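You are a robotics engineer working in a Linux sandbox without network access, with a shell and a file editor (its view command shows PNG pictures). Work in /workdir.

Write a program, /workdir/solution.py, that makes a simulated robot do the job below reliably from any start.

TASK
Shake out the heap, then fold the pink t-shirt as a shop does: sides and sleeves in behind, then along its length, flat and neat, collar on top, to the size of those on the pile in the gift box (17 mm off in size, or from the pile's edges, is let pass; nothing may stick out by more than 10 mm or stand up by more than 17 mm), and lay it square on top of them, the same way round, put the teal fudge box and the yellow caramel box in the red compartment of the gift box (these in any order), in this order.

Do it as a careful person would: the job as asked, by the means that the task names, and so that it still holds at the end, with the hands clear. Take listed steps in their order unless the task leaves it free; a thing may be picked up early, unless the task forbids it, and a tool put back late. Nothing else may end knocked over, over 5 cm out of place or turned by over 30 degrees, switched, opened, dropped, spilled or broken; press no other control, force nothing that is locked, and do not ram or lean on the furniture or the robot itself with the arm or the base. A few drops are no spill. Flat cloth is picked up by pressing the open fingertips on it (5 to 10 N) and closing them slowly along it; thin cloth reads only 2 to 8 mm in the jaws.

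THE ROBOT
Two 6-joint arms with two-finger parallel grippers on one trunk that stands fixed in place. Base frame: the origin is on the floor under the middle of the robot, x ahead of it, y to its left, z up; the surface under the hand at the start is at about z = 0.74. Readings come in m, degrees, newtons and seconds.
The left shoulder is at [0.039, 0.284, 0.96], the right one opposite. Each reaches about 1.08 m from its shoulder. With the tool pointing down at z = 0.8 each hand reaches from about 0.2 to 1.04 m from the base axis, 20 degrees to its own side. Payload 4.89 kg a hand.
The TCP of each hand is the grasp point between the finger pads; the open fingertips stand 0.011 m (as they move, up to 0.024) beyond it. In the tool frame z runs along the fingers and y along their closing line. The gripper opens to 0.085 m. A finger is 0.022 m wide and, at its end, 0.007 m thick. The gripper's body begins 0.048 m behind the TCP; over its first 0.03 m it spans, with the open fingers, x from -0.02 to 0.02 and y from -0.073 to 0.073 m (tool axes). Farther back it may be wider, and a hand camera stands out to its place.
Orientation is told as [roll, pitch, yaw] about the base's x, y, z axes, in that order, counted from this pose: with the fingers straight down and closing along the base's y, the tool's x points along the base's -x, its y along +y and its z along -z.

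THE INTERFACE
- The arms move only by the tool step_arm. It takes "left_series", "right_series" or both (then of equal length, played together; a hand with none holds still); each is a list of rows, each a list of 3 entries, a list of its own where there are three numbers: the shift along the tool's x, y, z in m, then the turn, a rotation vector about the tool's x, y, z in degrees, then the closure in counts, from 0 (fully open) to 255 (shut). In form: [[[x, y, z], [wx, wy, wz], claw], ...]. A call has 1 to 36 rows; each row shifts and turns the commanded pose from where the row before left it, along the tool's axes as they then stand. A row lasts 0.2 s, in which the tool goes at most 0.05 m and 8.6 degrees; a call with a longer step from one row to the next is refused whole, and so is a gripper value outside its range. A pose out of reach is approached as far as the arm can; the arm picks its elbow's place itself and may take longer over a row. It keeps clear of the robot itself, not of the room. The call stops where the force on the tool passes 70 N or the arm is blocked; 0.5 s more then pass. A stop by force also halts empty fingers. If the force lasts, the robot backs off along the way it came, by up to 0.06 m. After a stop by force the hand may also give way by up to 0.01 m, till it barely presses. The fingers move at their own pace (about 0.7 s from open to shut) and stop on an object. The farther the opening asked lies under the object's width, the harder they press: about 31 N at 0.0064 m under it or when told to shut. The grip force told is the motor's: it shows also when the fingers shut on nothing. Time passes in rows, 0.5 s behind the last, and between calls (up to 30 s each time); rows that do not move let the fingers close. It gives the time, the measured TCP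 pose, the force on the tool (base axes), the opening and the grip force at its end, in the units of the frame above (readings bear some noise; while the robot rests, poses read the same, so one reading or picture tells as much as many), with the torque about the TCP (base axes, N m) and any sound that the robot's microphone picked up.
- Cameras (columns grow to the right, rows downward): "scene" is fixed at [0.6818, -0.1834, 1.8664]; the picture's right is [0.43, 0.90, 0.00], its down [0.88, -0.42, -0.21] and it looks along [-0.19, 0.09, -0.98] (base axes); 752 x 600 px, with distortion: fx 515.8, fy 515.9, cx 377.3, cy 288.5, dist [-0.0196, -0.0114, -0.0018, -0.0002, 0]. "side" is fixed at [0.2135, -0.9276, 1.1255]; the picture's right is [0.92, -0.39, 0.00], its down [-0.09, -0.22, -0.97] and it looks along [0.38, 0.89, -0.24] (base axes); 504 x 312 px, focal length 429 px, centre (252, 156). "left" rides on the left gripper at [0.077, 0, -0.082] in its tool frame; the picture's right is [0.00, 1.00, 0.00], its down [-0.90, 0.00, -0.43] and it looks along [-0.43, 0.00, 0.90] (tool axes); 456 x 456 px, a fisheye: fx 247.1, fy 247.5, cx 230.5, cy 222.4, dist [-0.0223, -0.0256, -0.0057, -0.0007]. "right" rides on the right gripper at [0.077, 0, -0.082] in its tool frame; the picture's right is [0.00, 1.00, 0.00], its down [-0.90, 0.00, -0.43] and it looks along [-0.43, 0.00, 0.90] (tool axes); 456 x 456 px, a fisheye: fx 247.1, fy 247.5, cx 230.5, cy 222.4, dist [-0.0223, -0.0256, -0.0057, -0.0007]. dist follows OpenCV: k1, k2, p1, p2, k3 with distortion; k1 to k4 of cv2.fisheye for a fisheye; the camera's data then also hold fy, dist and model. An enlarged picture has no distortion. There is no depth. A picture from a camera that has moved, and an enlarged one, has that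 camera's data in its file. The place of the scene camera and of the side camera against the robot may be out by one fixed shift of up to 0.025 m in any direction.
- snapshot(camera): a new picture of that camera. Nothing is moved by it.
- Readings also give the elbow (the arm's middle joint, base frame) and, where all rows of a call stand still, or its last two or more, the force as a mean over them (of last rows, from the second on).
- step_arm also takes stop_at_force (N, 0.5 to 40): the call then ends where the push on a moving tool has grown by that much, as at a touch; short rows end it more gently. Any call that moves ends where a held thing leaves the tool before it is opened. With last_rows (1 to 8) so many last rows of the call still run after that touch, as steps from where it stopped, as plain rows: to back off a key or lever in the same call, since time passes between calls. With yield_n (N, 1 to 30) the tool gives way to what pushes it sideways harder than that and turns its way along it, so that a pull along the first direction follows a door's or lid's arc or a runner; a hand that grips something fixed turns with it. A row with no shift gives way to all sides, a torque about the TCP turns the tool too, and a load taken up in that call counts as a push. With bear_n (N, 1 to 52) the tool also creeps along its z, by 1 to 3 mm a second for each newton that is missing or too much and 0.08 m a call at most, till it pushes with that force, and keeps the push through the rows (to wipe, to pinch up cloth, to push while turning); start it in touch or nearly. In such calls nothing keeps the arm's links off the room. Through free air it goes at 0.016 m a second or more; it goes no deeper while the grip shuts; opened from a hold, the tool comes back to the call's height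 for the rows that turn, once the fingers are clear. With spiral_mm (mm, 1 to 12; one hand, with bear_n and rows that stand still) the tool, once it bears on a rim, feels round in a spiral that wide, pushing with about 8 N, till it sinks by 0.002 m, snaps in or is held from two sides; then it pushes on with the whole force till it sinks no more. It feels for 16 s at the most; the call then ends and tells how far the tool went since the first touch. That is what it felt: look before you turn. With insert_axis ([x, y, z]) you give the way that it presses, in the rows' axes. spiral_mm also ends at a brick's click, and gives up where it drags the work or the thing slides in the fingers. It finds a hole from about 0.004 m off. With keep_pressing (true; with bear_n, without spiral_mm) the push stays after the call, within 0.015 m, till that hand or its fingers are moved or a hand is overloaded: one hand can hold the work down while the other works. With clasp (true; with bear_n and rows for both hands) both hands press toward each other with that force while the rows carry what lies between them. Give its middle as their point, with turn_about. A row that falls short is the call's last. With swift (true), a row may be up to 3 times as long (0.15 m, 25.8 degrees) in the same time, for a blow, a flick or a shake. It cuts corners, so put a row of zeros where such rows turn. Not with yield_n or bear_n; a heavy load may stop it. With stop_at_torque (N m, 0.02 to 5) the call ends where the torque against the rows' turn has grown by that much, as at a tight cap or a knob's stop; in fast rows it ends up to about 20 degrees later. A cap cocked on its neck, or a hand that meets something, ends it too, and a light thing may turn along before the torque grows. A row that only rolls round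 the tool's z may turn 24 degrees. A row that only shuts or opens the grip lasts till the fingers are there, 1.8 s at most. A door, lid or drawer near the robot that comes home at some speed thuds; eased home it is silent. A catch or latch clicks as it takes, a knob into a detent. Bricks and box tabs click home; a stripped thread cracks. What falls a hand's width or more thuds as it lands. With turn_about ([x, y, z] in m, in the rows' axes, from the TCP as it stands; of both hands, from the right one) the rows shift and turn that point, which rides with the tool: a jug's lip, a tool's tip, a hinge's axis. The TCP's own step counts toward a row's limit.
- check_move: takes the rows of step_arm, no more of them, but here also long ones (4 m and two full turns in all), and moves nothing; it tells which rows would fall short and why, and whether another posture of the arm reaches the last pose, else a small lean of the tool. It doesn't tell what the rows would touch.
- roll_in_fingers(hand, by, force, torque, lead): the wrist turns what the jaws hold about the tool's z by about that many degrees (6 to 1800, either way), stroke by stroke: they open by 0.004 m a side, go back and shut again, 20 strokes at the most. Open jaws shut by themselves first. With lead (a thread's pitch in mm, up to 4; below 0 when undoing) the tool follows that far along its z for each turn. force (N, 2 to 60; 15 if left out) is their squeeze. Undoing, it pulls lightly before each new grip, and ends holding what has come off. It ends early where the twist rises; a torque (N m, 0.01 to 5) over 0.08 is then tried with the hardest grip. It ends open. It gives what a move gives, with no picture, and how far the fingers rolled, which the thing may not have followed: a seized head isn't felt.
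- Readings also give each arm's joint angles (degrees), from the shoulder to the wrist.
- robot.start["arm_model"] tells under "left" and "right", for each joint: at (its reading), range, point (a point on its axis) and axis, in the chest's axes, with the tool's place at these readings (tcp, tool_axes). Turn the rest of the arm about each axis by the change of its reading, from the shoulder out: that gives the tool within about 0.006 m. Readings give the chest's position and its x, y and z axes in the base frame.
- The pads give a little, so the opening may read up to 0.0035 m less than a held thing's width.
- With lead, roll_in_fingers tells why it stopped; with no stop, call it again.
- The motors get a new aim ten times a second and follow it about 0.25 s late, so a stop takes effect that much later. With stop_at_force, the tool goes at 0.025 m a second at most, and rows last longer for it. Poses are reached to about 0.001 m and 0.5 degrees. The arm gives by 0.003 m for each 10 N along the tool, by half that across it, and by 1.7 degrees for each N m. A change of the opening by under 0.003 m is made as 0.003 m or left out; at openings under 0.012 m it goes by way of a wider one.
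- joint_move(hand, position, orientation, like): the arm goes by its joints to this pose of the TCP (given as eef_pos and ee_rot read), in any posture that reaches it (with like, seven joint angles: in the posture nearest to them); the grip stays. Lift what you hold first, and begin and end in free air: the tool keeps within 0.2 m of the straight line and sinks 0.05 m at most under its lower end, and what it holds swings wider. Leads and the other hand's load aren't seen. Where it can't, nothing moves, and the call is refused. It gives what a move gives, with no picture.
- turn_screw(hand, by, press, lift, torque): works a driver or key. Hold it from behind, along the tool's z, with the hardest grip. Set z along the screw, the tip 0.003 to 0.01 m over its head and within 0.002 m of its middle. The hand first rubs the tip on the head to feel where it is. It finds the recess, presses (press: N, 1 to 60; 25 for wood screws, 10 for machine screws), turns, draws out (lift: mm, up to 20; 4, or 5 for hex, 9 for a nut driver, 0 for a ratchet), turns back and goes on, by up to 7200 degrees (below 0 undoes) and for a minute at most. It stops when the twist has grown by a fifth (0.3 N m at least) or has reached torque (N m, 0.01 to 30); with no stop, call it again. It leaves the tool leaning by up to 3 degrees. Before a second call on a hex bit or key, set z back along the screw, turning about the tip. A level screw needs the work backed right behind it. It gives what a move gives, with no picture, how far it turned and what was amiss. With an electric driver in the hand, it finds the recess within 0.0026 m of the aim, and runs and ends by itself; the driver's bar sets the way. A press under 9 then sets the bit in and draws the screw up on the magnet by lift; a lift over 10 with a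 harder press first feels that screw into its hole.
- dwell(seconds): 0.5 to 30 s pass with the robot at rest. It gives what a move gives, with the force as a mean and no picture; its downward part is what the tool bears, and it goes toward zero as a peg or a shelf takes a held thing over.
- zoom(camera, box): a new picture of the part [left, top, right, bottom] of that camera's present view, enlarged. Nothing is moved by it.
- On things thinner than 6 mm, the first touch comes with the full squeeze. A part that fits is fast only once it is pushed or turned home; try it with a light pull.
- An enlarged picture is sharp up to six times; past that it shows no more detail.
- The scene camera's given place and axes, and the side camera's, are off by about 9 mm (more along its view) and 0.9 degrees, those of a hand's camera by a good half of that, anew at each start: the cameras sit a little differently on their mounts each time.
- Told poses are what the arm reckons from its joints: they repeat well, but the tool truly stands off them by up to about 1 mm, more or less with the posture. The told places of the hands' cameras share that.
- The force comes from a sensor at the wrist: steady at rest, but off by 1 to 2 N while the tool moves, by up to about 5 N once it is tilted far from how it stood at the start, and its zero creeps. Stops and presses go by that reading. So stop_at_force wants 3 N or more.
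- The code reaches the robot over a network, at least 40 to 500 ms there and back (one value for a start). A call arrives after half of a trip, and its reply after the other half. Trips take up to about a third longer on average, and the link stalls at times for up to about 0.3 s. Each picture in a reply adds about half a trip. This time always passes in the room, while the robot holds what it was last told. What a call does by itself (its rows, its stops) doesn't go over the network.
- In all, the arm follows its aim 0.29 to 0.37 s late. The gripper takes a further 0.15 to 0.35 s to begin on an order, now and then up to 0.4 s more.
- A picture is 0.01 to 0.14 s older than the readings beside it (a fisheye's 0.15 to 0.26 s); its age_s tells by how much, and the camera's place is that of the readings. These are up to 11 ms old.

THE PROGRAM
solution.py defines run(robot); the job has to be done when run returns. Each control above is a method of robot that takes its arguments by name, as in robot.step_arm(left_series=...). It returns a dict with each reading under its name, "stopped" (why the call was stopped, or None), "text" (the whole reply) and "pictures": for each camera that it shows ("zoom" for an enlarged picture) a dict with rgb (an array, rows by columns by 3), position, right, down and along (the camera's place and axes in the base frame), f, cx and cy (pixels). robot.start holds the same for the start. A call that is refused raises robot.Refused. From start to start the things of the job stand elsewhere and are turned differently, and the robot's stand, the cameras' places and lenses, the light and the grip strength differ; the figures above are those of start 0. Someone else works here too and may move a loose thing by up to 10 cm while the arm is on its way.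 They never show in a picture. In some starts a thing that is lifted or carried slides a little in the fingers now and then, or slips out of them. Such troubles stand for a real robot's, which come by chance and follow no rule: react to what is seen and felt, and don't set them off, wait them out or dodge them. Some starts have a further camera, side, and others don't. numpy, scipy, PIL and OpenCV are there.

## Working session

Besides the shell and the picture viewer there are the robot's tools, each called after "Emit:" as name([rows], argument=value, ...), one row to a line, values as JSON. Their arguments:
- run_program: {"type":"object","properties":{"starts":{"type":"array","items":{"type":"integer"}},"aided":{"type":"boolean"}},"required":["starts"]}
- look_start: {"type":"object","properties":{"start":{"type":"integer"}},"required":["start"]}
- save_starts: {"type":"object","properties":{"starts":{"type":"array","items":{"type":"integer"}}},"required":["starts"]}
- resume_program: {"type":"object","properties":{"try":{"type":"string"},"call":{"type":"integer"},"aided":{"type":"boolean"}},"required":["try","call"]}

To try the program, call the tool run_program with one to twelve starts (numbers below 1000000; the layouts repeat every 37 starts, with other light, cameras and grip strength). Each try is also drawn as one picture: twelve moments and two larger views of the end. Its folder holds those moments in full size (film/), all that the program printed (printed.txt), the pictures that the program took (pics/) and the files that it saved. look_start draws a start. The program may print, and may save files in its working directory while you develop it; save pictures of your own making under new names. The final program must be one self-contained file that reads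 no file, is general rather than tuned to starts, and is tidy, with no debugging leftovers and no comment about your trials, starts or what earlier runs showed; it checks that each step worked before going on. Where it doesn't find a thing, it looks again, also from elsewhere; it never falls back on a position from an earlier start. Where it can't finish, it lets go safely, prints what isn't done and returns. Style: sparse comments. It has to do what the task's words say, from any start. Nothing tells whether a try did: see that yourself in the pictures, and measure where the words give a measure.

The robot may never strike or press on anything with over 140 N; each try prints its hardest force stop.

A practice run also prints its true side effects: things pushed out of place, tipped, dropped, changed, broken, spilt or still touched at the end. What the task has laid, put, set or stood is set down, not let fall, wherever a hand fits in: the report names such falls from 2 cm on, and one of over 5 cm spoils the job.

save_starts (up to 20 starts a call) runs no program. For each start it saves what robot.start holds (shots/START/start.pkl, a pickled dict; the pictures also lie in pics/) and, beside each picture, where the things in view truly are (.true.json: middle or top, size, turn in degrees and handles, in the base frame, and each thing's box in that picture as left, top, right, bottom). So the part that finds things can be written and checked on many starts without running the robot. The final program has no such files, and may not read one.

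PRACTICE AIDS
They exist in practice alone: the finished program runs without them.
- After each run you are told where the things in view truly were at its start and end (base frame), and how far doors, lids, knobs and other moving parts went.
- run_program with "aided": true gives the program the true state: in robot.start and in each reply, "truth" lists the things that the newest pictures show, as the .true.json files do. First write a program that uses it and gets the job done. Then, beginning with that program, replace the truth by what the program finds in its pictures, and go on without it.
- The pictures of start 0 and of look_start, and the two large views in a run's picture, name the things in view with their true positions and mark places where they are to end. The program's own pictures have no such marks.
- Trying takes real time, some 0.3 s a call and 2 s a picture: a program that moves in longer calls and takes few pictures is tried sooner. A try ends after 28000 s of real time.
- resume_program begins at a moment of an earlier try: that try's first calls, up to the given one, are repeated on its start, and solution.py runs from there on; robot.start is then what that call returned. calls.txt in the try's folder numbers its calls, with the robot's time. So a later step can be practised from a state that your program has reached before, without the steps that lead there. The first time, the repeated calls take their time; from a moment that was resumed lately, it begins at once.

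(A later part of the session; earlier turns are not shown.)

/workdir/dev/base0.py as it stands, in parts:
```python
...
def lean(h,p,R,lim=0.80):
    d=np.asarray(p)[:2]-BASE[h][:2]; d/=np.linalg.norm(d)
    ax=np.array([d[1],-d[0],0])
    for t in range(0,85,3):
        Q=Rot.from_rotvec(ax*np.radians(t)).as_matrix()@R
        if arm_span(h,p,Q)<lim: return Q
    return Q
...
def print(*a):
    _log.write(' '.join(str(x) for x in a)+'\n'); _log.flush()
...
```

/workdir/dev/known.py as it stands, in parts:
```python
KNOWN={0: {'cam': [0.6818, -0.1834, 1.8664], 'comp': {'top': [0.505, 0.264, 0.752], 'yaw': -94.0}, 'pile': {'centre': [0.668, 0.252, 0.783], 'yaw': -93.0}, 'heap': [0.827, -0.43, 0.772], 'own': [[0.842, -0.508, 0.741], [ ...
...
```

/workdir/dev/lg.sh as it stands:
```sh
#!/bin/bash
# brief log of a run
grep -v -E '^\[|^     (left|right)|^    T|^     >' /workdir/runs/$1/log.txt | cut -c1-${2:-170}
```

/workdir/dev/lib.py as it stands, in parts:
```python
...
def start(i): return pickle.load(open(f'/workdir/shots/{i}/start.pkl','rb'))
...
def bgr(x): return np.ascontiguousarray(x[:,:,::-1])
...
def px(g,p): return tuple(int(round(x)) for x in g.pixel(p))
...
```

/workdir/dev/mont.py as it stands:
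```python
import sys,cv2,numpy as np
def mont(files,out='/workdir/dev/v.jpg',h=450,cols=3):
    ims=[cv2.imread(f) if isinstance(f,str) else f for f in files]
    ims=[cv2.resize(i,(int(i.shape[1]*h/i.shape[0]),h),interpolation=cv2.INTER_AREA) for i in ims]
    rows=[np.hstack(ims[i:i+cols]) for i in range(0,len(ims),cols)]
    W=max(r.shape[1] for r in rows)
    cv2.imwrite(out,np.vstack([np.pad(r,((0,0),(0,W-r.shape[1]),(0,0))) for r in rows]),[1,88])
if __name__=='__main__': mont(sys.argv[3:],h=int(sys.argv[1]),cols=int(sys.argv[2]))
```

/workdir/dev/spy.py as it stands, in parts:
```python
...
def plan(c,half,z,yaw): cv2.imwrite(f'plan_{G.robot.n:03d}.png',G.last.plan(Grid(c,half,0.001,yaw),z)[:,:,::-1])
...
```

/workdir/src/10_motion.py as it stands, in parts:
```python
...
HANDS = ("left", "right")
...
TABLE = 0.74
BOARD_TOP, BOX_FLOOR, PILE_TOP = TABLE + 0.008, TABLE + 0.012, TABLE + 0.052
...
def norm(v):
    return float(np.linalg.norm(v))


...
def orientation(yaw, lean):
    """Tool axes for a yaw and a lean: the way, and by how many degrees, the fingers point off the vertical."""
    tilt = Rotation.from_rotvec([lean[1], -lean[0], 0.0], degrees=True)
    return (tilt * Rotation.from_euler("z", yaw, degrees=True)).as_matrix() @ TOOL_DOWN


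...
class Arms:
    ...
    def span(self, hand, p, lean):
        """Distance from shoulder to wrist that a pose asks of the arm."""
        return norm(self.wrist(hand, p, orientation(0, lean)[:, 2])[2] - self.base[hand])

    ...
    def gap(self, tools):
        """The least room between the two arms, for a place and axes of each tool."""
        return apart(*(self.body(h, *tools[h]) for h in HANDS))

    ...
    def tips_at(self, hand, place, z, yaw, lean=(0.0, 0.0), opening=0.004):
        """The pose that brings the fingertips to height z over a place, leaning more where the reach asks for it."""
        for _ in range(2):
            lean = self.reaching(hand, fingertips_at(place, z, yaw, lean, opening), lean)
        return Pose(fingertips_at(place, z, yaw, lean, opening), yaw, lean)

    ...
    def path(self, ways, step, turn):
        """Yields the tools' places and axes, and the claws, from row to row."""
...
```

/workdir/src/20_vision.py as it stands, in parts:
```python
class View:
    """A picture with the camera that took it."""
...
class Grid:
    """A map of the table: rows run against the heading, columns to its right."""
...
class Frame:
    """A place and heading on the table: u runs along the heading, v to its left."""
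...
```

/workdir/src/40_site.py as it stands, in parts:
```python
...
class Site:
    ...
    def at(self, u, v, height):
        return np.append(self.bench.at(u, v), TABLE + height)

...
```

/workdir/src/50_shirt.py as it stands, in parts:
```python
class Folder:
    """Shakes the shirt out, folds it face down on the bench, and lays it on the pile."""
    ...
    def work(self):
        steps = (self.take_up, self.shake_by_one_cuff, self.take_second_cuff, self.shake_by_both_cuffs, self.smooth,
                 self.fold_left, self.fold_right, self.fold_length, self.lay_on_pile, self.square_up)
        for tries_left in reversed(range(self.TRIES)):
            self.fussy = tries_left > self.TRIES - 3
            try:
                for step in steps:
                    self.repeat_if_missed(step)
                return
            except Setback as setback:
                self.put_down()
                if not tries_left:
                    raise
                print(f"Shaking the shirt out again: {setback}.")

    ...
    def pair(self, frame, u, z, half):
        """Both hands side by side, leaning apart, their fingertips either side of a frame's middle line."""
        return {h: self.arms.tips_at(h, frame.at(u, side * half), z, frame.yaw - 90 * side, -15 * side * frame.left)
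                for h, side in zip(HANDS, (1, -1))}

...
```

View /workdir/dev/v.jpg

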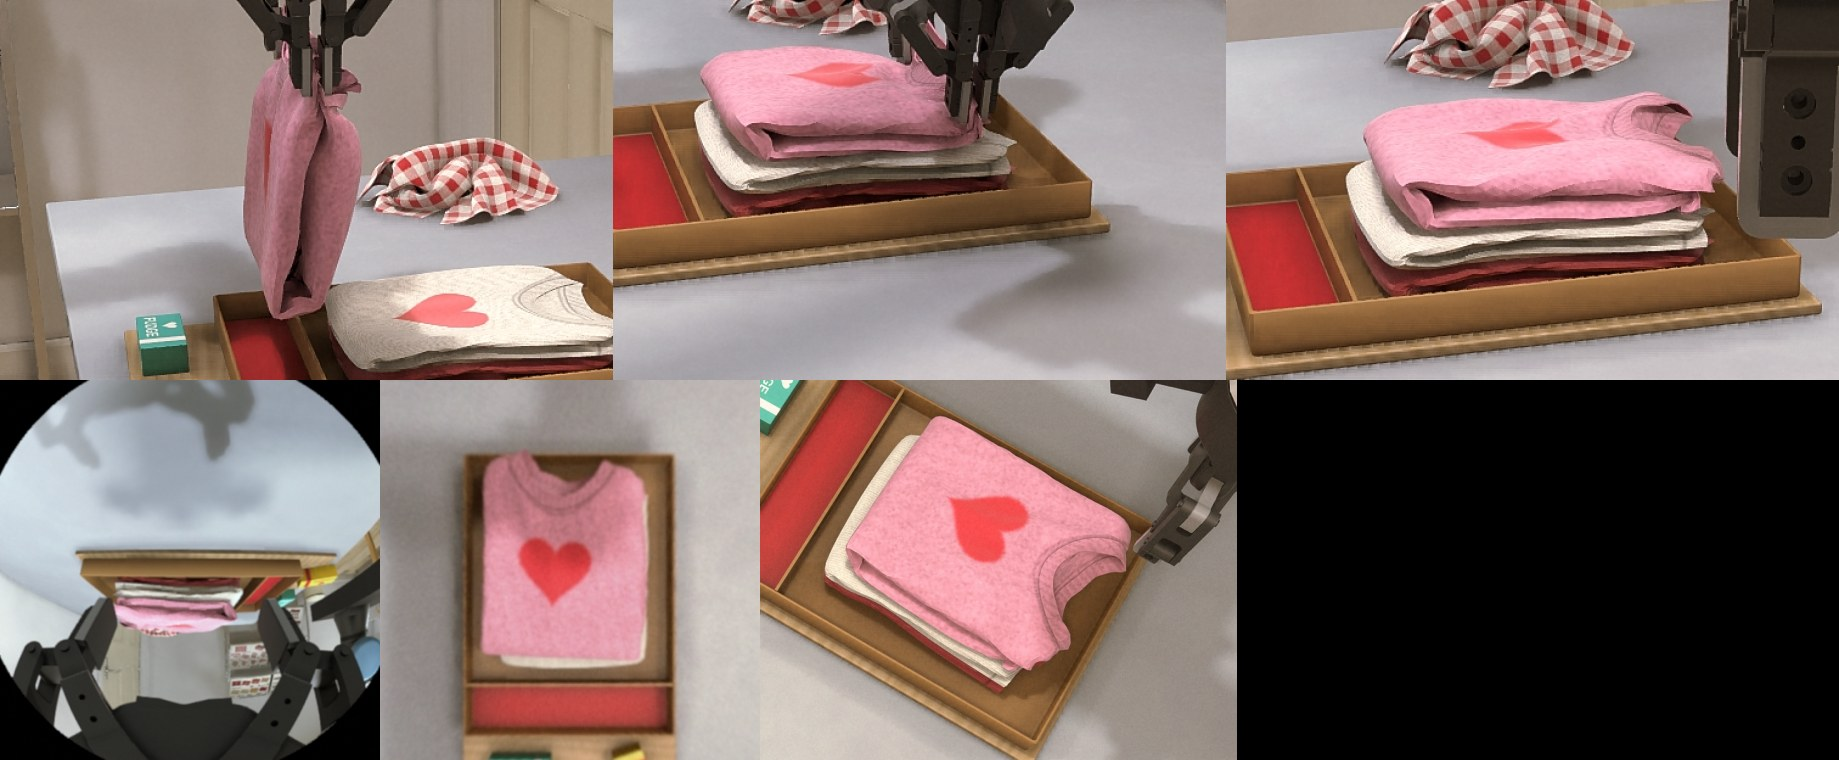

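```bash
cd /workdir && for s in 9 7 1; do echo == $s; dev/lg.sh 019_start$s 110 | awk '/put_down/{f=1} f' | grep -v -E 'GRIPS|PILE|HEIGHT|LID|MOVE|FOLLOW|shake_by_one' | sed -e 's/ size 0.0000 x 0.0000//' -e 's/STEP //' -e 's/ call /@/' -e 's/SETBACK Setback/!!/' -e 's/body ([^)]*)//' | tr '\n' ';' | sed 's/put_down/\n/g' ; done
```

```text
== 9

@83;take_up@83;  gap -0.006;SEEN [0.106 0.208] [0.46  0.513]  yaw 15.6 size 0.3675 x 0.2407;CUFF -3.8 (0.4380,0.0834) yaw -145.2 1.0;  gap -0.004;take_second_cuff@91;CUFF -8.3 (0.5626,-0.0160) yaw -267.1 -1.0;shake_by_both_cuffs@96;smooth@102;SEEN [ 0.006 -0.249] [0.317 0.226]  yaw 20.3 size 0.2797 x 0.3772;fold_left@110;SEEN [ 0.114 -0.241] [0.58  0.214]  yaw -15.4 size 0.4281 x 0.3793;!! it doesn't lie flat;
@116;take_up@116;SEEN [ 0.111 -0.243] [0.583 0.216]  yaw -2.9 size 0.4378 x 0.3944;CUFF 0.6 (0.4528,-0.1678) yaw -126.1 -1.0;CUFF -3.4 (0.6260,-0.3866) yaw -73.7 -1.0;CUFF -0.2 (0.6265,-0.3849) yaw -74.6 -1.0;take_second_cuff@127;CUFF -6.3 (0.6611,-0.0450) yaw 71.6 -1.0;shake_by_both_cuffs@132;smooth@138;SEEN [ 0.028 -0.273] [0.288 0.204]  yaw 49.8 size 0.3932 x 0.3443;!! its hem doesn't lie open;
@140;take_up@140;SEEN [ 0.027 -0.275] [0.29  0.206]  yaw 49.8 size 0.3974 x 0.3460;CUFF -6.3 (0.5955,-0.2079) yaw 12.4 -1.0;take_second_cuff@148;CUFF -5.7 (0.4951,-0.1935) yaw -186.7 1.0;shake_by_both_cuffs@153;smooth@159;SEEN [ 0.017 -0.214] [0.268 0.276]  yaw 54.5 size 0.4053 x 0.3146;!! its hem doesn't lie open;
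@161;take_up@161;SEEN [ 0.016 -0.216] [0.272 0.279]  yaw 55.6 size 0.4096 x 0.3137;CUFF -4.3 (0.5570,-0.2079) yaw -63.4 1.0;CUFF -5.5 (0.5552,-0.2014) yaw -53.1 1.0;take_second_cuff@171;CUFF -6.6 (0.6006,0.0280) yaw -267.1 -1.0;shake_by_both_cuffs@176;smooth@182;SEEN [ 0.039 -0.246] [0.346 0.273]  yaw 34.8 size 0.4013 x 0.3625;!! it lies face up;
@184;take_up@184;SEEN [ 0.038 -0.248] [0.348 0.275]  yaw 32.8 size 0.3972 x 0.3669;CUFF -1.0 (0.6215,-0.2804) yaw -85.2 1.0;SETBACK Missed the fingers closed on nothing;take_up@192;SEEN [ 0.038 -0.248] [0.349 0.276]  yaw 32.1 size 0.3950 x 0.3672;CUFF -1.7 (0.6210,-0.2804) yaw -85.2 1.0;CUFF 1.1 (0.6183,-0.2777) yaw -82.4 1.0;take_second_cuff@201;CUFF -4.2 (0.5556,-0.0275) yaw -230.4 -1.0;shake_by_both_cuffs@206;smooth@212;SEEN [ 0.04  -0.259] [0.352 0.239]  yaw 2.0 size 0.3114 x 0.3187;fold_left@220;SEEN [ 0.185 -0.251] [0.624 0.245]  yaw -0.3 size 0.4368 x 0.3217;fold_right@232;SEEN [ 0.189 -0.233] [0.631 0.103]  yaw -0.8 size 0.4360 x 0.2435;fold_length@240;SEEN [ 0.192 -0.105] [0.629 0.099]  yaw -3.0 size 0.4354 x 0.1926;lay_on_pile@248;SEEN [ 0.29  -0.085] [0.517 0.119]  yaw 11.6 size 0.2268 x 0.1799;BUNDLE (0.7166,-0.1376) yaw 0.8 size 0.2274 x 0.2028 out 0.0038 print 0.0034 vs pile [ 0.1153 -0.3782] 3.4;square_up@260;BUNDLE (0.6272,0.2513) yaw -5.7 size 0.2282 x 0.1989 out 0.0030 print 0.0039 vs pile [0.0085 0.0064] -3.1;BUNDLE (0.6228,0.2366) yaw -3.6 size 0.2289 x 0.1978 out 0.0064 print 0.0037 vs pile [ 0.0048 -0.0085] -1.0;BUNDLE (0.6226,0.2439) yaw 0.4 size 0.2348 x 0.2133 out 0.0057 print 0.0037 vs pile [ 0.0042 -0.0012] 3.0;== 7

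@83;take_up@83;  gap 0.012;SEEN [0.17 0.3 ] [0.471 0.521]  yaw 15.0 size 0.2870 x 0.1736;CUFF -7.1 (0.7199,0.4259) yaw 74.6 1.0;  gap 0.013;take_second_cuff@91;CUFF -3.9 (0.5170,-0.0938) yaw -202.7 -1.0;!! it didn't hang by a cuff;
@93;take_up@95;SEEN [ 0.181 -0.334] [0.358 0.028]  yaw -40.9 size 0.2350 x 0.0776;CUFF -5.0 (0.5214,-0.3468) yaw -168.5 1.0;take_second_cuff@105;CUFF -1.9 (0.4785,0.0267) yaw -183.8 -1.0;shake_by_both_cuffs@110;smooth@116;SEEN [ 0.032 -0.269] [0.347 0.244]  yaw 19.9 size 0.3529 x 0.3739;!! it lies face up;
@118;take_up@118;SEEN [ 0.031 -0.272] [0.349 0.246]  yaw 18.4 size 0.3515 x 0.3783;CUFF -1.4 (0.6296,-0.2119) yaw -75.5 1.0;take_second_cuff@126;CUFF -0.3 (0.6825,0.0172) yaw 44.3 -1.0;shake_by_both_cuffs@131;!! the shirt slipped;
@133;take_up@136;SEEN [0.124 0.122] [0.33  0.318]  yaw 5.4 size 0.1683 x 0.1223;CUFF -4.2 (0.5371,0.0574) yaw -133.0 -1.0;CUFF -6.9 (0.6331,0.1039) yaw -26.6 1.0;take_second_cuff@148;CUFF -5.8 (0.6180,-0.0318) yaw 28.7 1.0;!! it didn't hang by a cuff;
@150;take_up@152;SEEN [ 0.185 -0.326] [0.341 0.089]  yaw -9.7 size nan x -0.2193;CUFF -7.9 (0.6195,-0.0293) yaw 29.1 1.0;take_second_cuff@162;CUFF -8.1 (0.5535,0.0982) yaw 53.9 1.0;shake_by_both_cuffs@167;smooth@173;SEEN [ 0.028 -0.254] [0.348 0.271]  yaw -20.6 size 0.3580 x 0.3744;!! it lies face up;
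@175;== 1

@87;take_up@87;  gap -0.016;SEEN [0.115 0.233] [0.474 0.543]  yaw 16.1 size 0.3645 x 0.2451;CUFF -6.1 (0.7039,0.2202) yaw -38.2 1.0;  gap -0.014;take_second_cuff@95;CUFF -8.5 (0.5694,-0.1746) yaw 38.2 1.0;!! it didn't hang by a cuff;
@97;take_up@99;SEEN [ 0.189 -0.341] [ 0.393 -0.01 ]  yaw -9.7 size 0.1959 x 0.1586;CUFF -1.2 (0.6244,-0.2659) yaw 57.4 -1.0;take_second_cuff@109;CUFF -7.0 (0.5394,-0.0006) yaw -234.5 -1.0;shake_by_both_cuffs@114;smooth@120;SEEN [ 0.035 -0.26 ] [0.282 0.241]  yaw 63.5 size 0.4075 x 0.2970;!! its hem doesn't lie open;
@122;take_up@122;SEEN [ 0.035 -0.261] [0.284 0.245]  yaw 63.5 size 0.4110 x 0.3036;CUFF -8.6 (0.5226,-0.2178) yaw -43.0 1.0;take_second_cuff@130;CUFF -5.7 (0.5564,0.0389) yaw -252.5 -1.0;shake_by_both_cuffs@135;smooth@141;SEEN [ 0.051 -0.259] [0.33  0.271]  yaw 42.2 size 0.3975 x 0.3653;fold_left@149;SEEN [ 0.196 -0.207] [0.594 0.281]  yaw 3.8 size 0.3898 x 0.3724;!! it doesn't lie flat;
@155;take_up@155;SEEN [ 0.195 -0.209] [0.596 0.283]  yaw 4.2 size 0.3935 x 0.3741;CUFF 0.2 (0.8026,-0.2852) yaw -102.4 1.0;CUFF -5.5 (0.8439,-0.2496) yaw -5.8 -1.0;take_second_cuff@165;CUFF -7.7 (0.5404,0.0479) yaw 66.4 1.0;shake_by_both_cuffs@170;smooth@176;SEEN [ 0.045 -0.245] [0.317 0.267]  yaw 41.2 size 0.3836 x 0.3454;!! its hem doesn't lie open;
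@178;take_up@178;SEEN [ 0.044 -0.248] [0.319 0.269]  yaw 39.2 size 0.3787 x 0.3494;CUFF 0.9 (0.5411,-0.2098) yaw -77.6 1.0;CUFF -3.1 (0.5488,-0.2032) yaw -67.7 1.0;take_second_cuff@187;CUFF -8.5 (0.4804,-0.0976) yaw -186.8 -1.0;shake_by_both_cuffs@192;smooth@198;SEEN [ 0.03  -0.268] [0.357 0.228]  yaw 5.3 size 0.3069 x 0.3119;fold_left@206;SEEN [ 0.18  -0.248] [0.618 0.254]  yaw 1.1 size 0.4353 x 0.3197;SETBACK Missed a hand didn't get to the cloth;fold_left@216;SEEN [ 0.181 -0.247] [0.618 0.254]  yaw 1.1 size 0.4352 x 0.3196;fold_right@228;SEEN [ 0.184 -0.243] [0.626 0.115]  yaw 2.8 size 0.4367 x 0.2610;fold_length@236;SEEN [ 0.19  -0.091] [0.629 0.103]  yaw 0.4 size 0.4342 x 0.1875;lay_on_pile@244;SEEN [ 0.349 -0.089] [0.585 0.102]  yaw -0.1 size 0.2265 x 0.1861;BUNDLE (0.7250,-0.1269) yaw 0.6 size 0.2357 x 0.1912 out 0.0027 print 0.0000 vs pile [ 0.1384 -0.4157] -2.6;!! it isn't folded neatly;
@248;
```

```bash
cd /workdir && python - <<'E'
import glob,sys,cv2
sys.path.insert(0,'dev')
from mont import mont
ims=[]
for s,lo,hi in ((9,90,216),(7,90,180),(1,94,250)):
    for f in sorted(glob.glob(f'runs/019_start{s}/plan_*.png')):
        n=int(f[-7:-4])
        if lo<=n<=hi and not (s==1 and 205<n<244):
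            im=cv2.imread(f); cv2.putText(im,f'{s}:{n}',(10,50),0,1.5,(0,0,0),3); ims.append(im)
print(len(ims)); mont(ims,h=230,cols=8)
E
```

```text
39
```

View /workdir/dev/v.jpg

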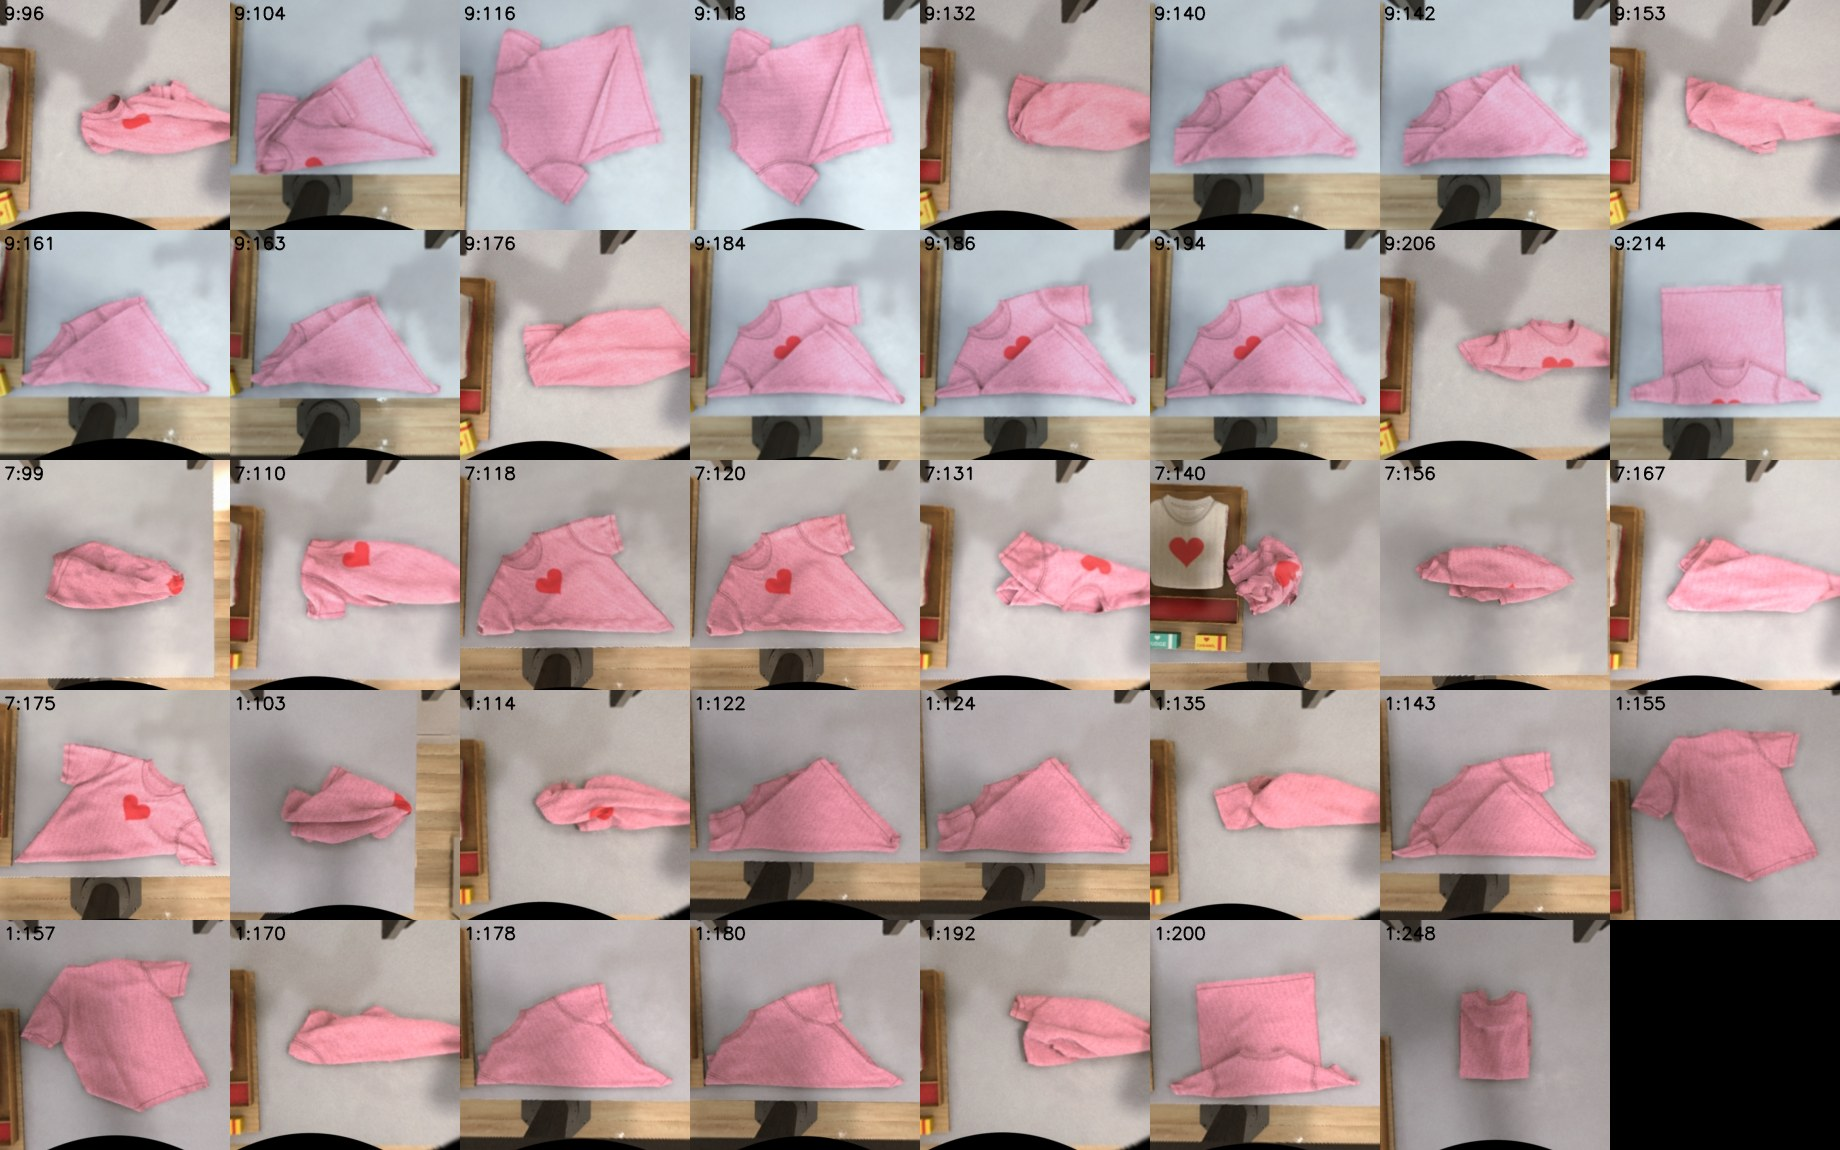

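```bash
cd /workdir && cat > dev/held.py <<'E'
import re,json,sys,numpy as np
for run in sys.argv[1:]:
    L=open(f'/workdir/runs/{run}/log.txt').read().split('\n'); step=None; out=[]; pos={}
    for i,l in enumerate(L):
        m=re.match(r'STEP (\w+) call (\d+)',l)
        if m: step=m[1]; first=True; n=m[2]
        m=re.match(r'     (left|right) (\[[^\]]*\])',l)
        if m: pos[m[1]]=np.array(json.loads(m[2]))
        m=re.match(r'\s*T (\[\[.*\]\]) (\[[^\]]*\])',l)
        if m and step in('shake_by_one_cuff','shake_by_both_cuffs') and first:
            first=False; T=np.array(json.loads(m[1])+[json.loads(m[2])]); h='right' if 'one' in step else 'left'
            d=np.linalg.norm(T-pos[h],axis=1); out.append(f"{'| ' if h=='right' else ''}{n}{h[0].upper()}:{['hem0','hem1','cuff2','cuff3','neck'][d.argmin()]}({d.min():.2f})")
    print(run,*out)
E
python dev/held.py 019_start9 019_start7 019_start1; python - <<'E'
import glob,sys,cv2
sys.path.insert(0,'dev')
from mont import mont
mont([f'runs/019_start{s}/plan_{n:03d}.png' for s in (9,7,1) for n in (27,35,47)],h=300,cols=5)
E
```

```text
019_start9 | 20R:cuff2(0.02) 27L:cuff3(0.05) | 89R:hem1(0.04) 96L:neck(0.05) | 125R:hem1(0.03) 132L:cuff3(0.09) | 146R:hem1(0.01) 153L:cuff3(0.05) | 169R:hem1(0.01) 176L:cuff3(0.01) | 199R:cuff2(0.02) 206L:cuff3(0.03)
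019_start7 | 20R:cuff2(0.02) 27L:cuff3(0.03) | 89R:neck(0.10) | 103R:hem1(0.02) 110L:cuff3(0.03) | 124R:cuff3(0.03) 131L:cuff2(0.05) | 146R:cuff3(0.09) | 160R:cuff2(0.02) 167L:hem0(0.02)
019_start1 | 20R:cuff2(0.02) 27L:cuff3(0.05) | 93R:neck(0.14) | 107R:hem0(0.03) 114L:cuff2(0.08) | 128R:hem0(0.02) 135L:cuff2(0.02) | 163R:hem0(0.00) 170L:cuff2(0.07) | 185R:cuff3(0.03) 192L:cuff2(0.02)
```

View /workdir/dev/v.jpg

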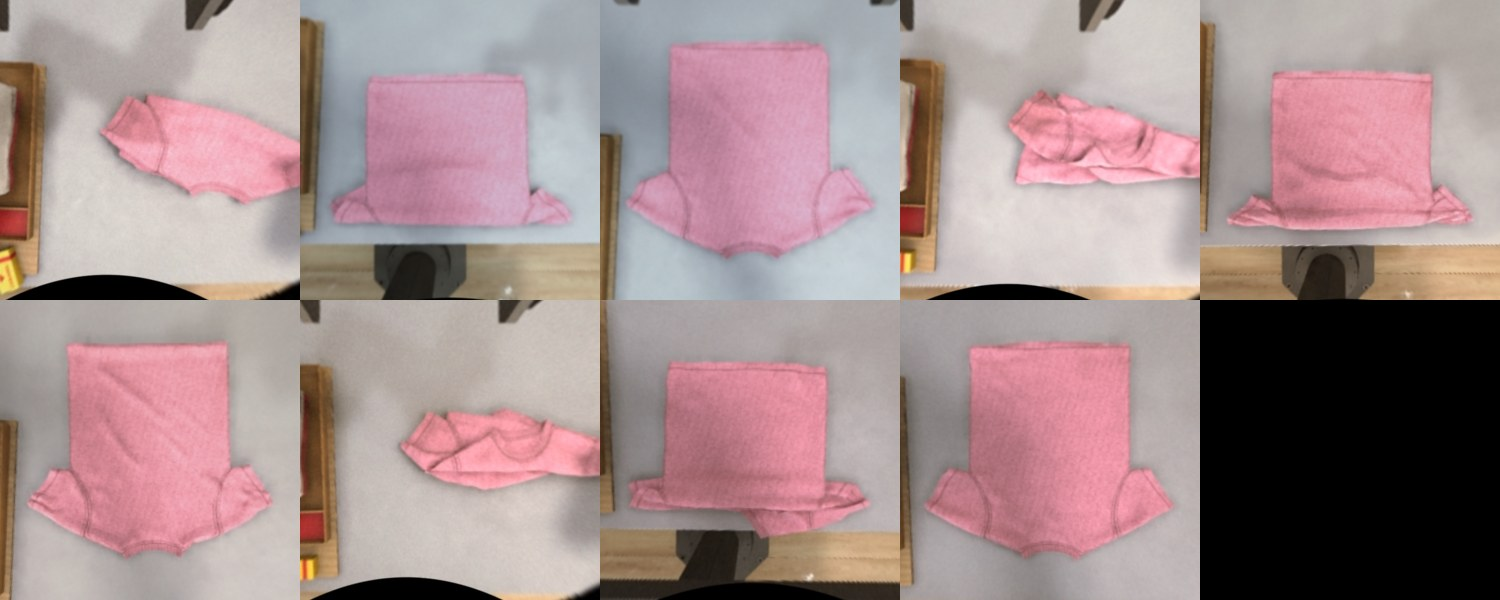

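```bash
cd /workdir && python - <<'E'
exec(open('dev/lib.py').read())
A=Arms.__new__(Arms); A.base={"left": np.array([0.06, 0.42, 0.96]), "right": np.array([0.06, -0.42, 0.96])}
F=Folder.__new__(Folder); F.arms=A
for i in (9,17,15,10,2):
    P=Frame(KNOWN[i]['pile']['centre'],KNOWN[i]['pile']['yaw']+90)
    for u,z in ((-0.13,0.2),(-0.06,0.14),(0.02,0.05),(0.045,0.015),(0.045,0.04),(0.095,0.02)):
        q=F.pair(P,u,PILE_TOP+z,0.066)
        print(i,u,z,{h:(q[h].lean.round(),round(norm(q[h].lean)),round(A.span(h,q[h].p,q[h].lean),3)) for h in HANDS},'gap %.3f'%A.gap({h:(q[h].p,orientation(q[h].yaw,q[h].lean)) for h in HANDS}))
for p in ((0.92,0),(0.96,0),(0.98,0),(1.0,0),(1.02,0)):
    print(p,norm(A.tips_at('left',np.array(p),0.744,0).lean).__round__(),norm(A.tips_at('right',np.array([p[0],-0.3]),0.744,0).lean).__round__())
mont([f'shots/{i}/pics/000_scene.png' for i in (2,10,15,8)],h=480,cols=2)
E
```

```text
9 -0.13 0.2 {'left': (array([ -1., -15.]), 15, 0.437), 'right': (array([ 1., 15.]), 15, 0.634)} gap 0.098
9 -0.06 0.14 {'left': (array([ -1., -15.]), 15, 0.458), 'right': (array([ 1., 15.]), 15, 0.652)} gap 0.098
9 0.02 0.05 {'left': (array([ -1., -15.]), 15, 0.496), 'right': (array([ 1., 15.]), 15, 0.681)} gap 0.098
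9 0.045 0.015 {'left': (array([ -1., -15.]), 15, 0.511), 'right': (array([ 1., 15.]), 15, 0.694)} gap 0.098
9 0.045 0.04 {'left': (array([ -1., -15.]), 15, 0.517), 'right': (array([ 1., 15.]), 15, 0.697)} gap 0.098
9 0.095 0.02 {'left': (array([ -1., -15.]), 15, 0.562), 'right': (array([ 1., 15.]), 15, 0.731)} gap 0.098
17 -0.13 0.2 {'left': (array([ -1., -15.]), 15, 0.506), 'right': (array([ 1., 15.]), 15, 0.697)} gap 0.098
17 -0.06 0.14 {'left': (array([ -1., -15.]), 15, 0.537), 'right': (array([ 1., 15.]), 15, 0.722)} gap 0.098
17 0.02 0.05 {'left': (array([ -1., -15.]), 15, 0.582), 'right': (array([ 1., 15.]), 15, 0.759)} gap 0.098
17 0.045 0.015 {'left': (array([ -1., -15.]), 15, 0.599), 'right': (array([ 1., 15.]), 15, 0.773)} gap 0.098
17 0.045 0.04 {'left': (array([ -1., -15.]), 15, 0.604), 'right': (array([ 1., 15.]), 15, 0.776)} gap 0.098
17 0.095 0.02 {'left': (array([ -1., -15.]), 15, 0.65), 'right': (array([ 2., 16.]), 16, 0.805)} gap 0.100
15 -0.13 0.2 {'left': (array([ -1., -15.]), 15, 0.641), 'right': (array([ 1., 15.]), 15, 0.796)} gap 0.098
15 -0.06 0.14 {'left': (array([ -1., -15.]), 15, 0.681), 'right': (array([ 5., 18.]), 18, 0.804)} gap 0.104
15 0.02 0.05 {'left': (array([ -1., -15.]), 15, 0.735), 'right': (array([17., 23.]), 28, 0.799)} gap 0.107
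15 0.045 0.015 {'left': (array([ -1., -15.]), 15, 0.754), 'right': (array([22., 25.]), 33, 0.797)} gap 0.107
15 0.045 0.04 {'left': (array([ -1., -15.]), 15, 0.758), 'right': (array([22., 25.]), 34, 0.797)} gap 0.107
15 0.095 0.02 {'left': (array([ -1., -15.]), 15, 0.805), 'right': (array([44., 34.]), 55, 0.79)} gap 0.108
10 -0.13 0.2 {'left': (array([  0., -11.]), 11, 0.802), 'right': (array([21., 20.]), 29, 0.801)} gap 0.106
10 -0.06 0.14 {'left': (array([  8., -12.]), 14, 0.798), 'right': (array([22., 19.]), 29, 0.801)} gap 0.101
10 0.02 0.05 {'left': (array([ 20., -13.]), 23, 0.794), 'right': (array([25., 19.]), 31, 0.799)} gap 0.094
10 0.045 0.015 {'left': (array([ 25., -14.]), 28, 0.792), 'right': (array([27., 19.]), 33, 0.799)} gap 0.090
10 0.045 0.04 {'left': (array([ 25., -14.]), 29, 0.792), 'right': (array([27., 20.]), 34, 0.798)} gap 0.090
10 0.095 0.02 {'left': (array([ 42., -16.]), 45, 0.786), 'right': (array([34., 21.]), 40, 0.796)} gap 0.076
2 -0.13 0.2 {'left': (array([ 18., -12.]), 21, 0.795), 'right': (array([26., 21.]), 33, 0.799)} gap 0.097
2 -0.06 0.14 {'left': (array([ 29., -14.]), 32, 0.79), 'right': (array([29., 20.]), 35, 0.798)} gap 0.088
2 0.02 0.05 {'left': (array([ 77., -20.]), 80, 0.805), 'right': (array([37., 22.]), 43, 0.795)} gap 0.056
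2 0.045 0.015 {'left': (array([ 77., -22.]), 80, 0.835), 'right': (array([44., 23.]), 50, 0.793)} gap 0.058
2 0.045 0.04 {'left': (array([ 77., -22.]), 80, 0.83), 'right': (array([43., 23.]), 49, 0.793)} gap 0.058
2 0.095 0.02 {'left': (array([ 77., -23.]), 80, 0.879), 'right': (array([74., 30.]), 80, 0.823)} gap 0.060
(0.92, 0) 10 0
(0.96, 0) 20 0
(0.98, 0) 26 3
(1.0, 0) 32 8
(1.02, 0) 41 13
```

View /workdir/dev/v.jpg

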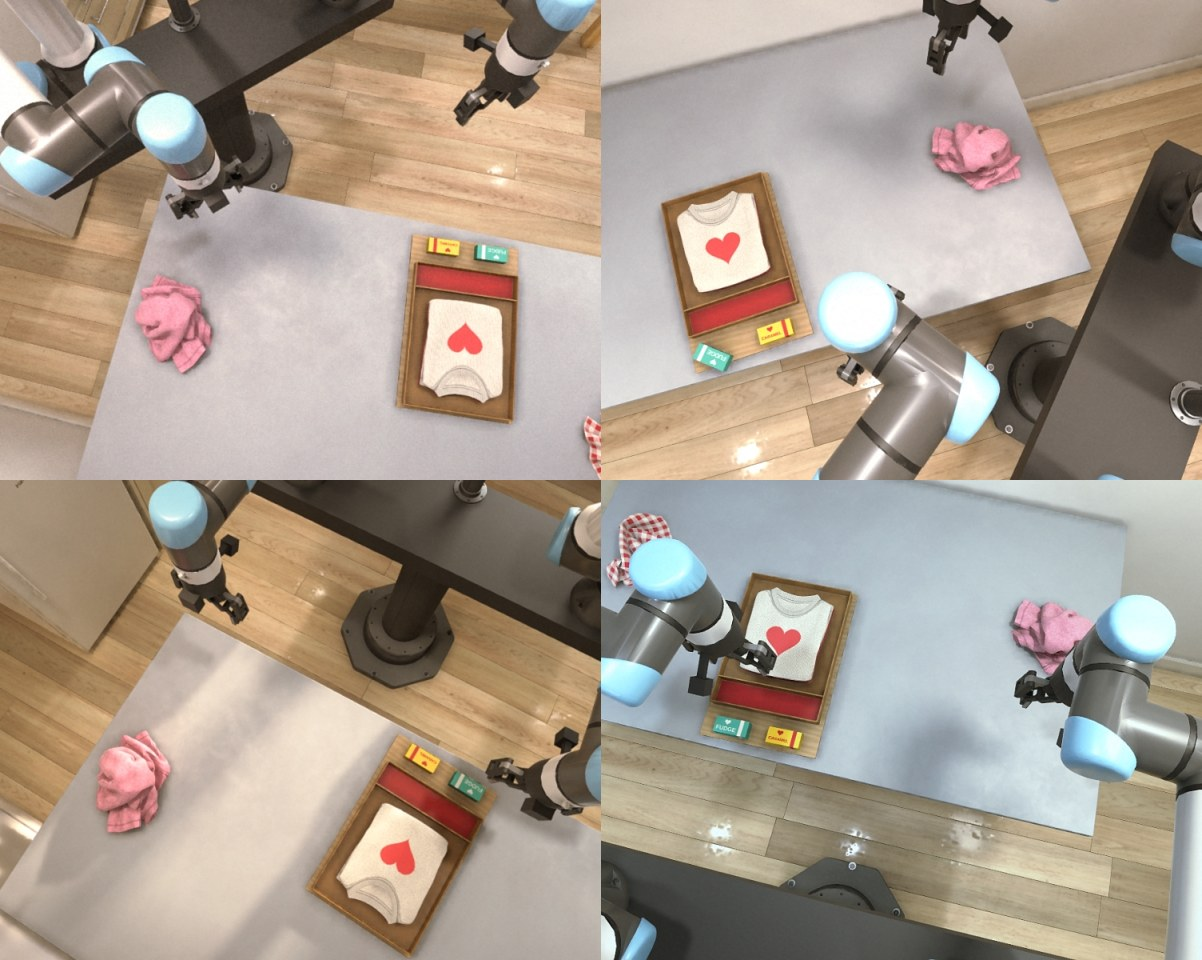

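```bash
cd /workdir && python - <<'E'
exec(open('dev/lib.py').read())
ims=[]
for i in range(20):
    S=start(i); v=View(S['pictures']['scene']); yaw=-41.4 if i in(2,10) else 0
    C=Frame(KNOWN[i]['comp']['top'],yaw); g=Grid(C.at(0.2,-0.6),(0.42,0.3),0.003,yaw)
    im=bgr(v.plan(g,TABLE))
    for vv,c in ((-0.7,(0,0,255)),(-0.8,(255,0,0))): cv2.line(im,px(g,C.at(-0.3,vv)),px(g,C.at(0.7,vv)),c,1)
    cv2.putText(im,str(i),(5,20),0,0.7,(0,0,0),2); ims.append(im)
mont(ims,h=250,cols=10)
E
```

```text
(no output)
```

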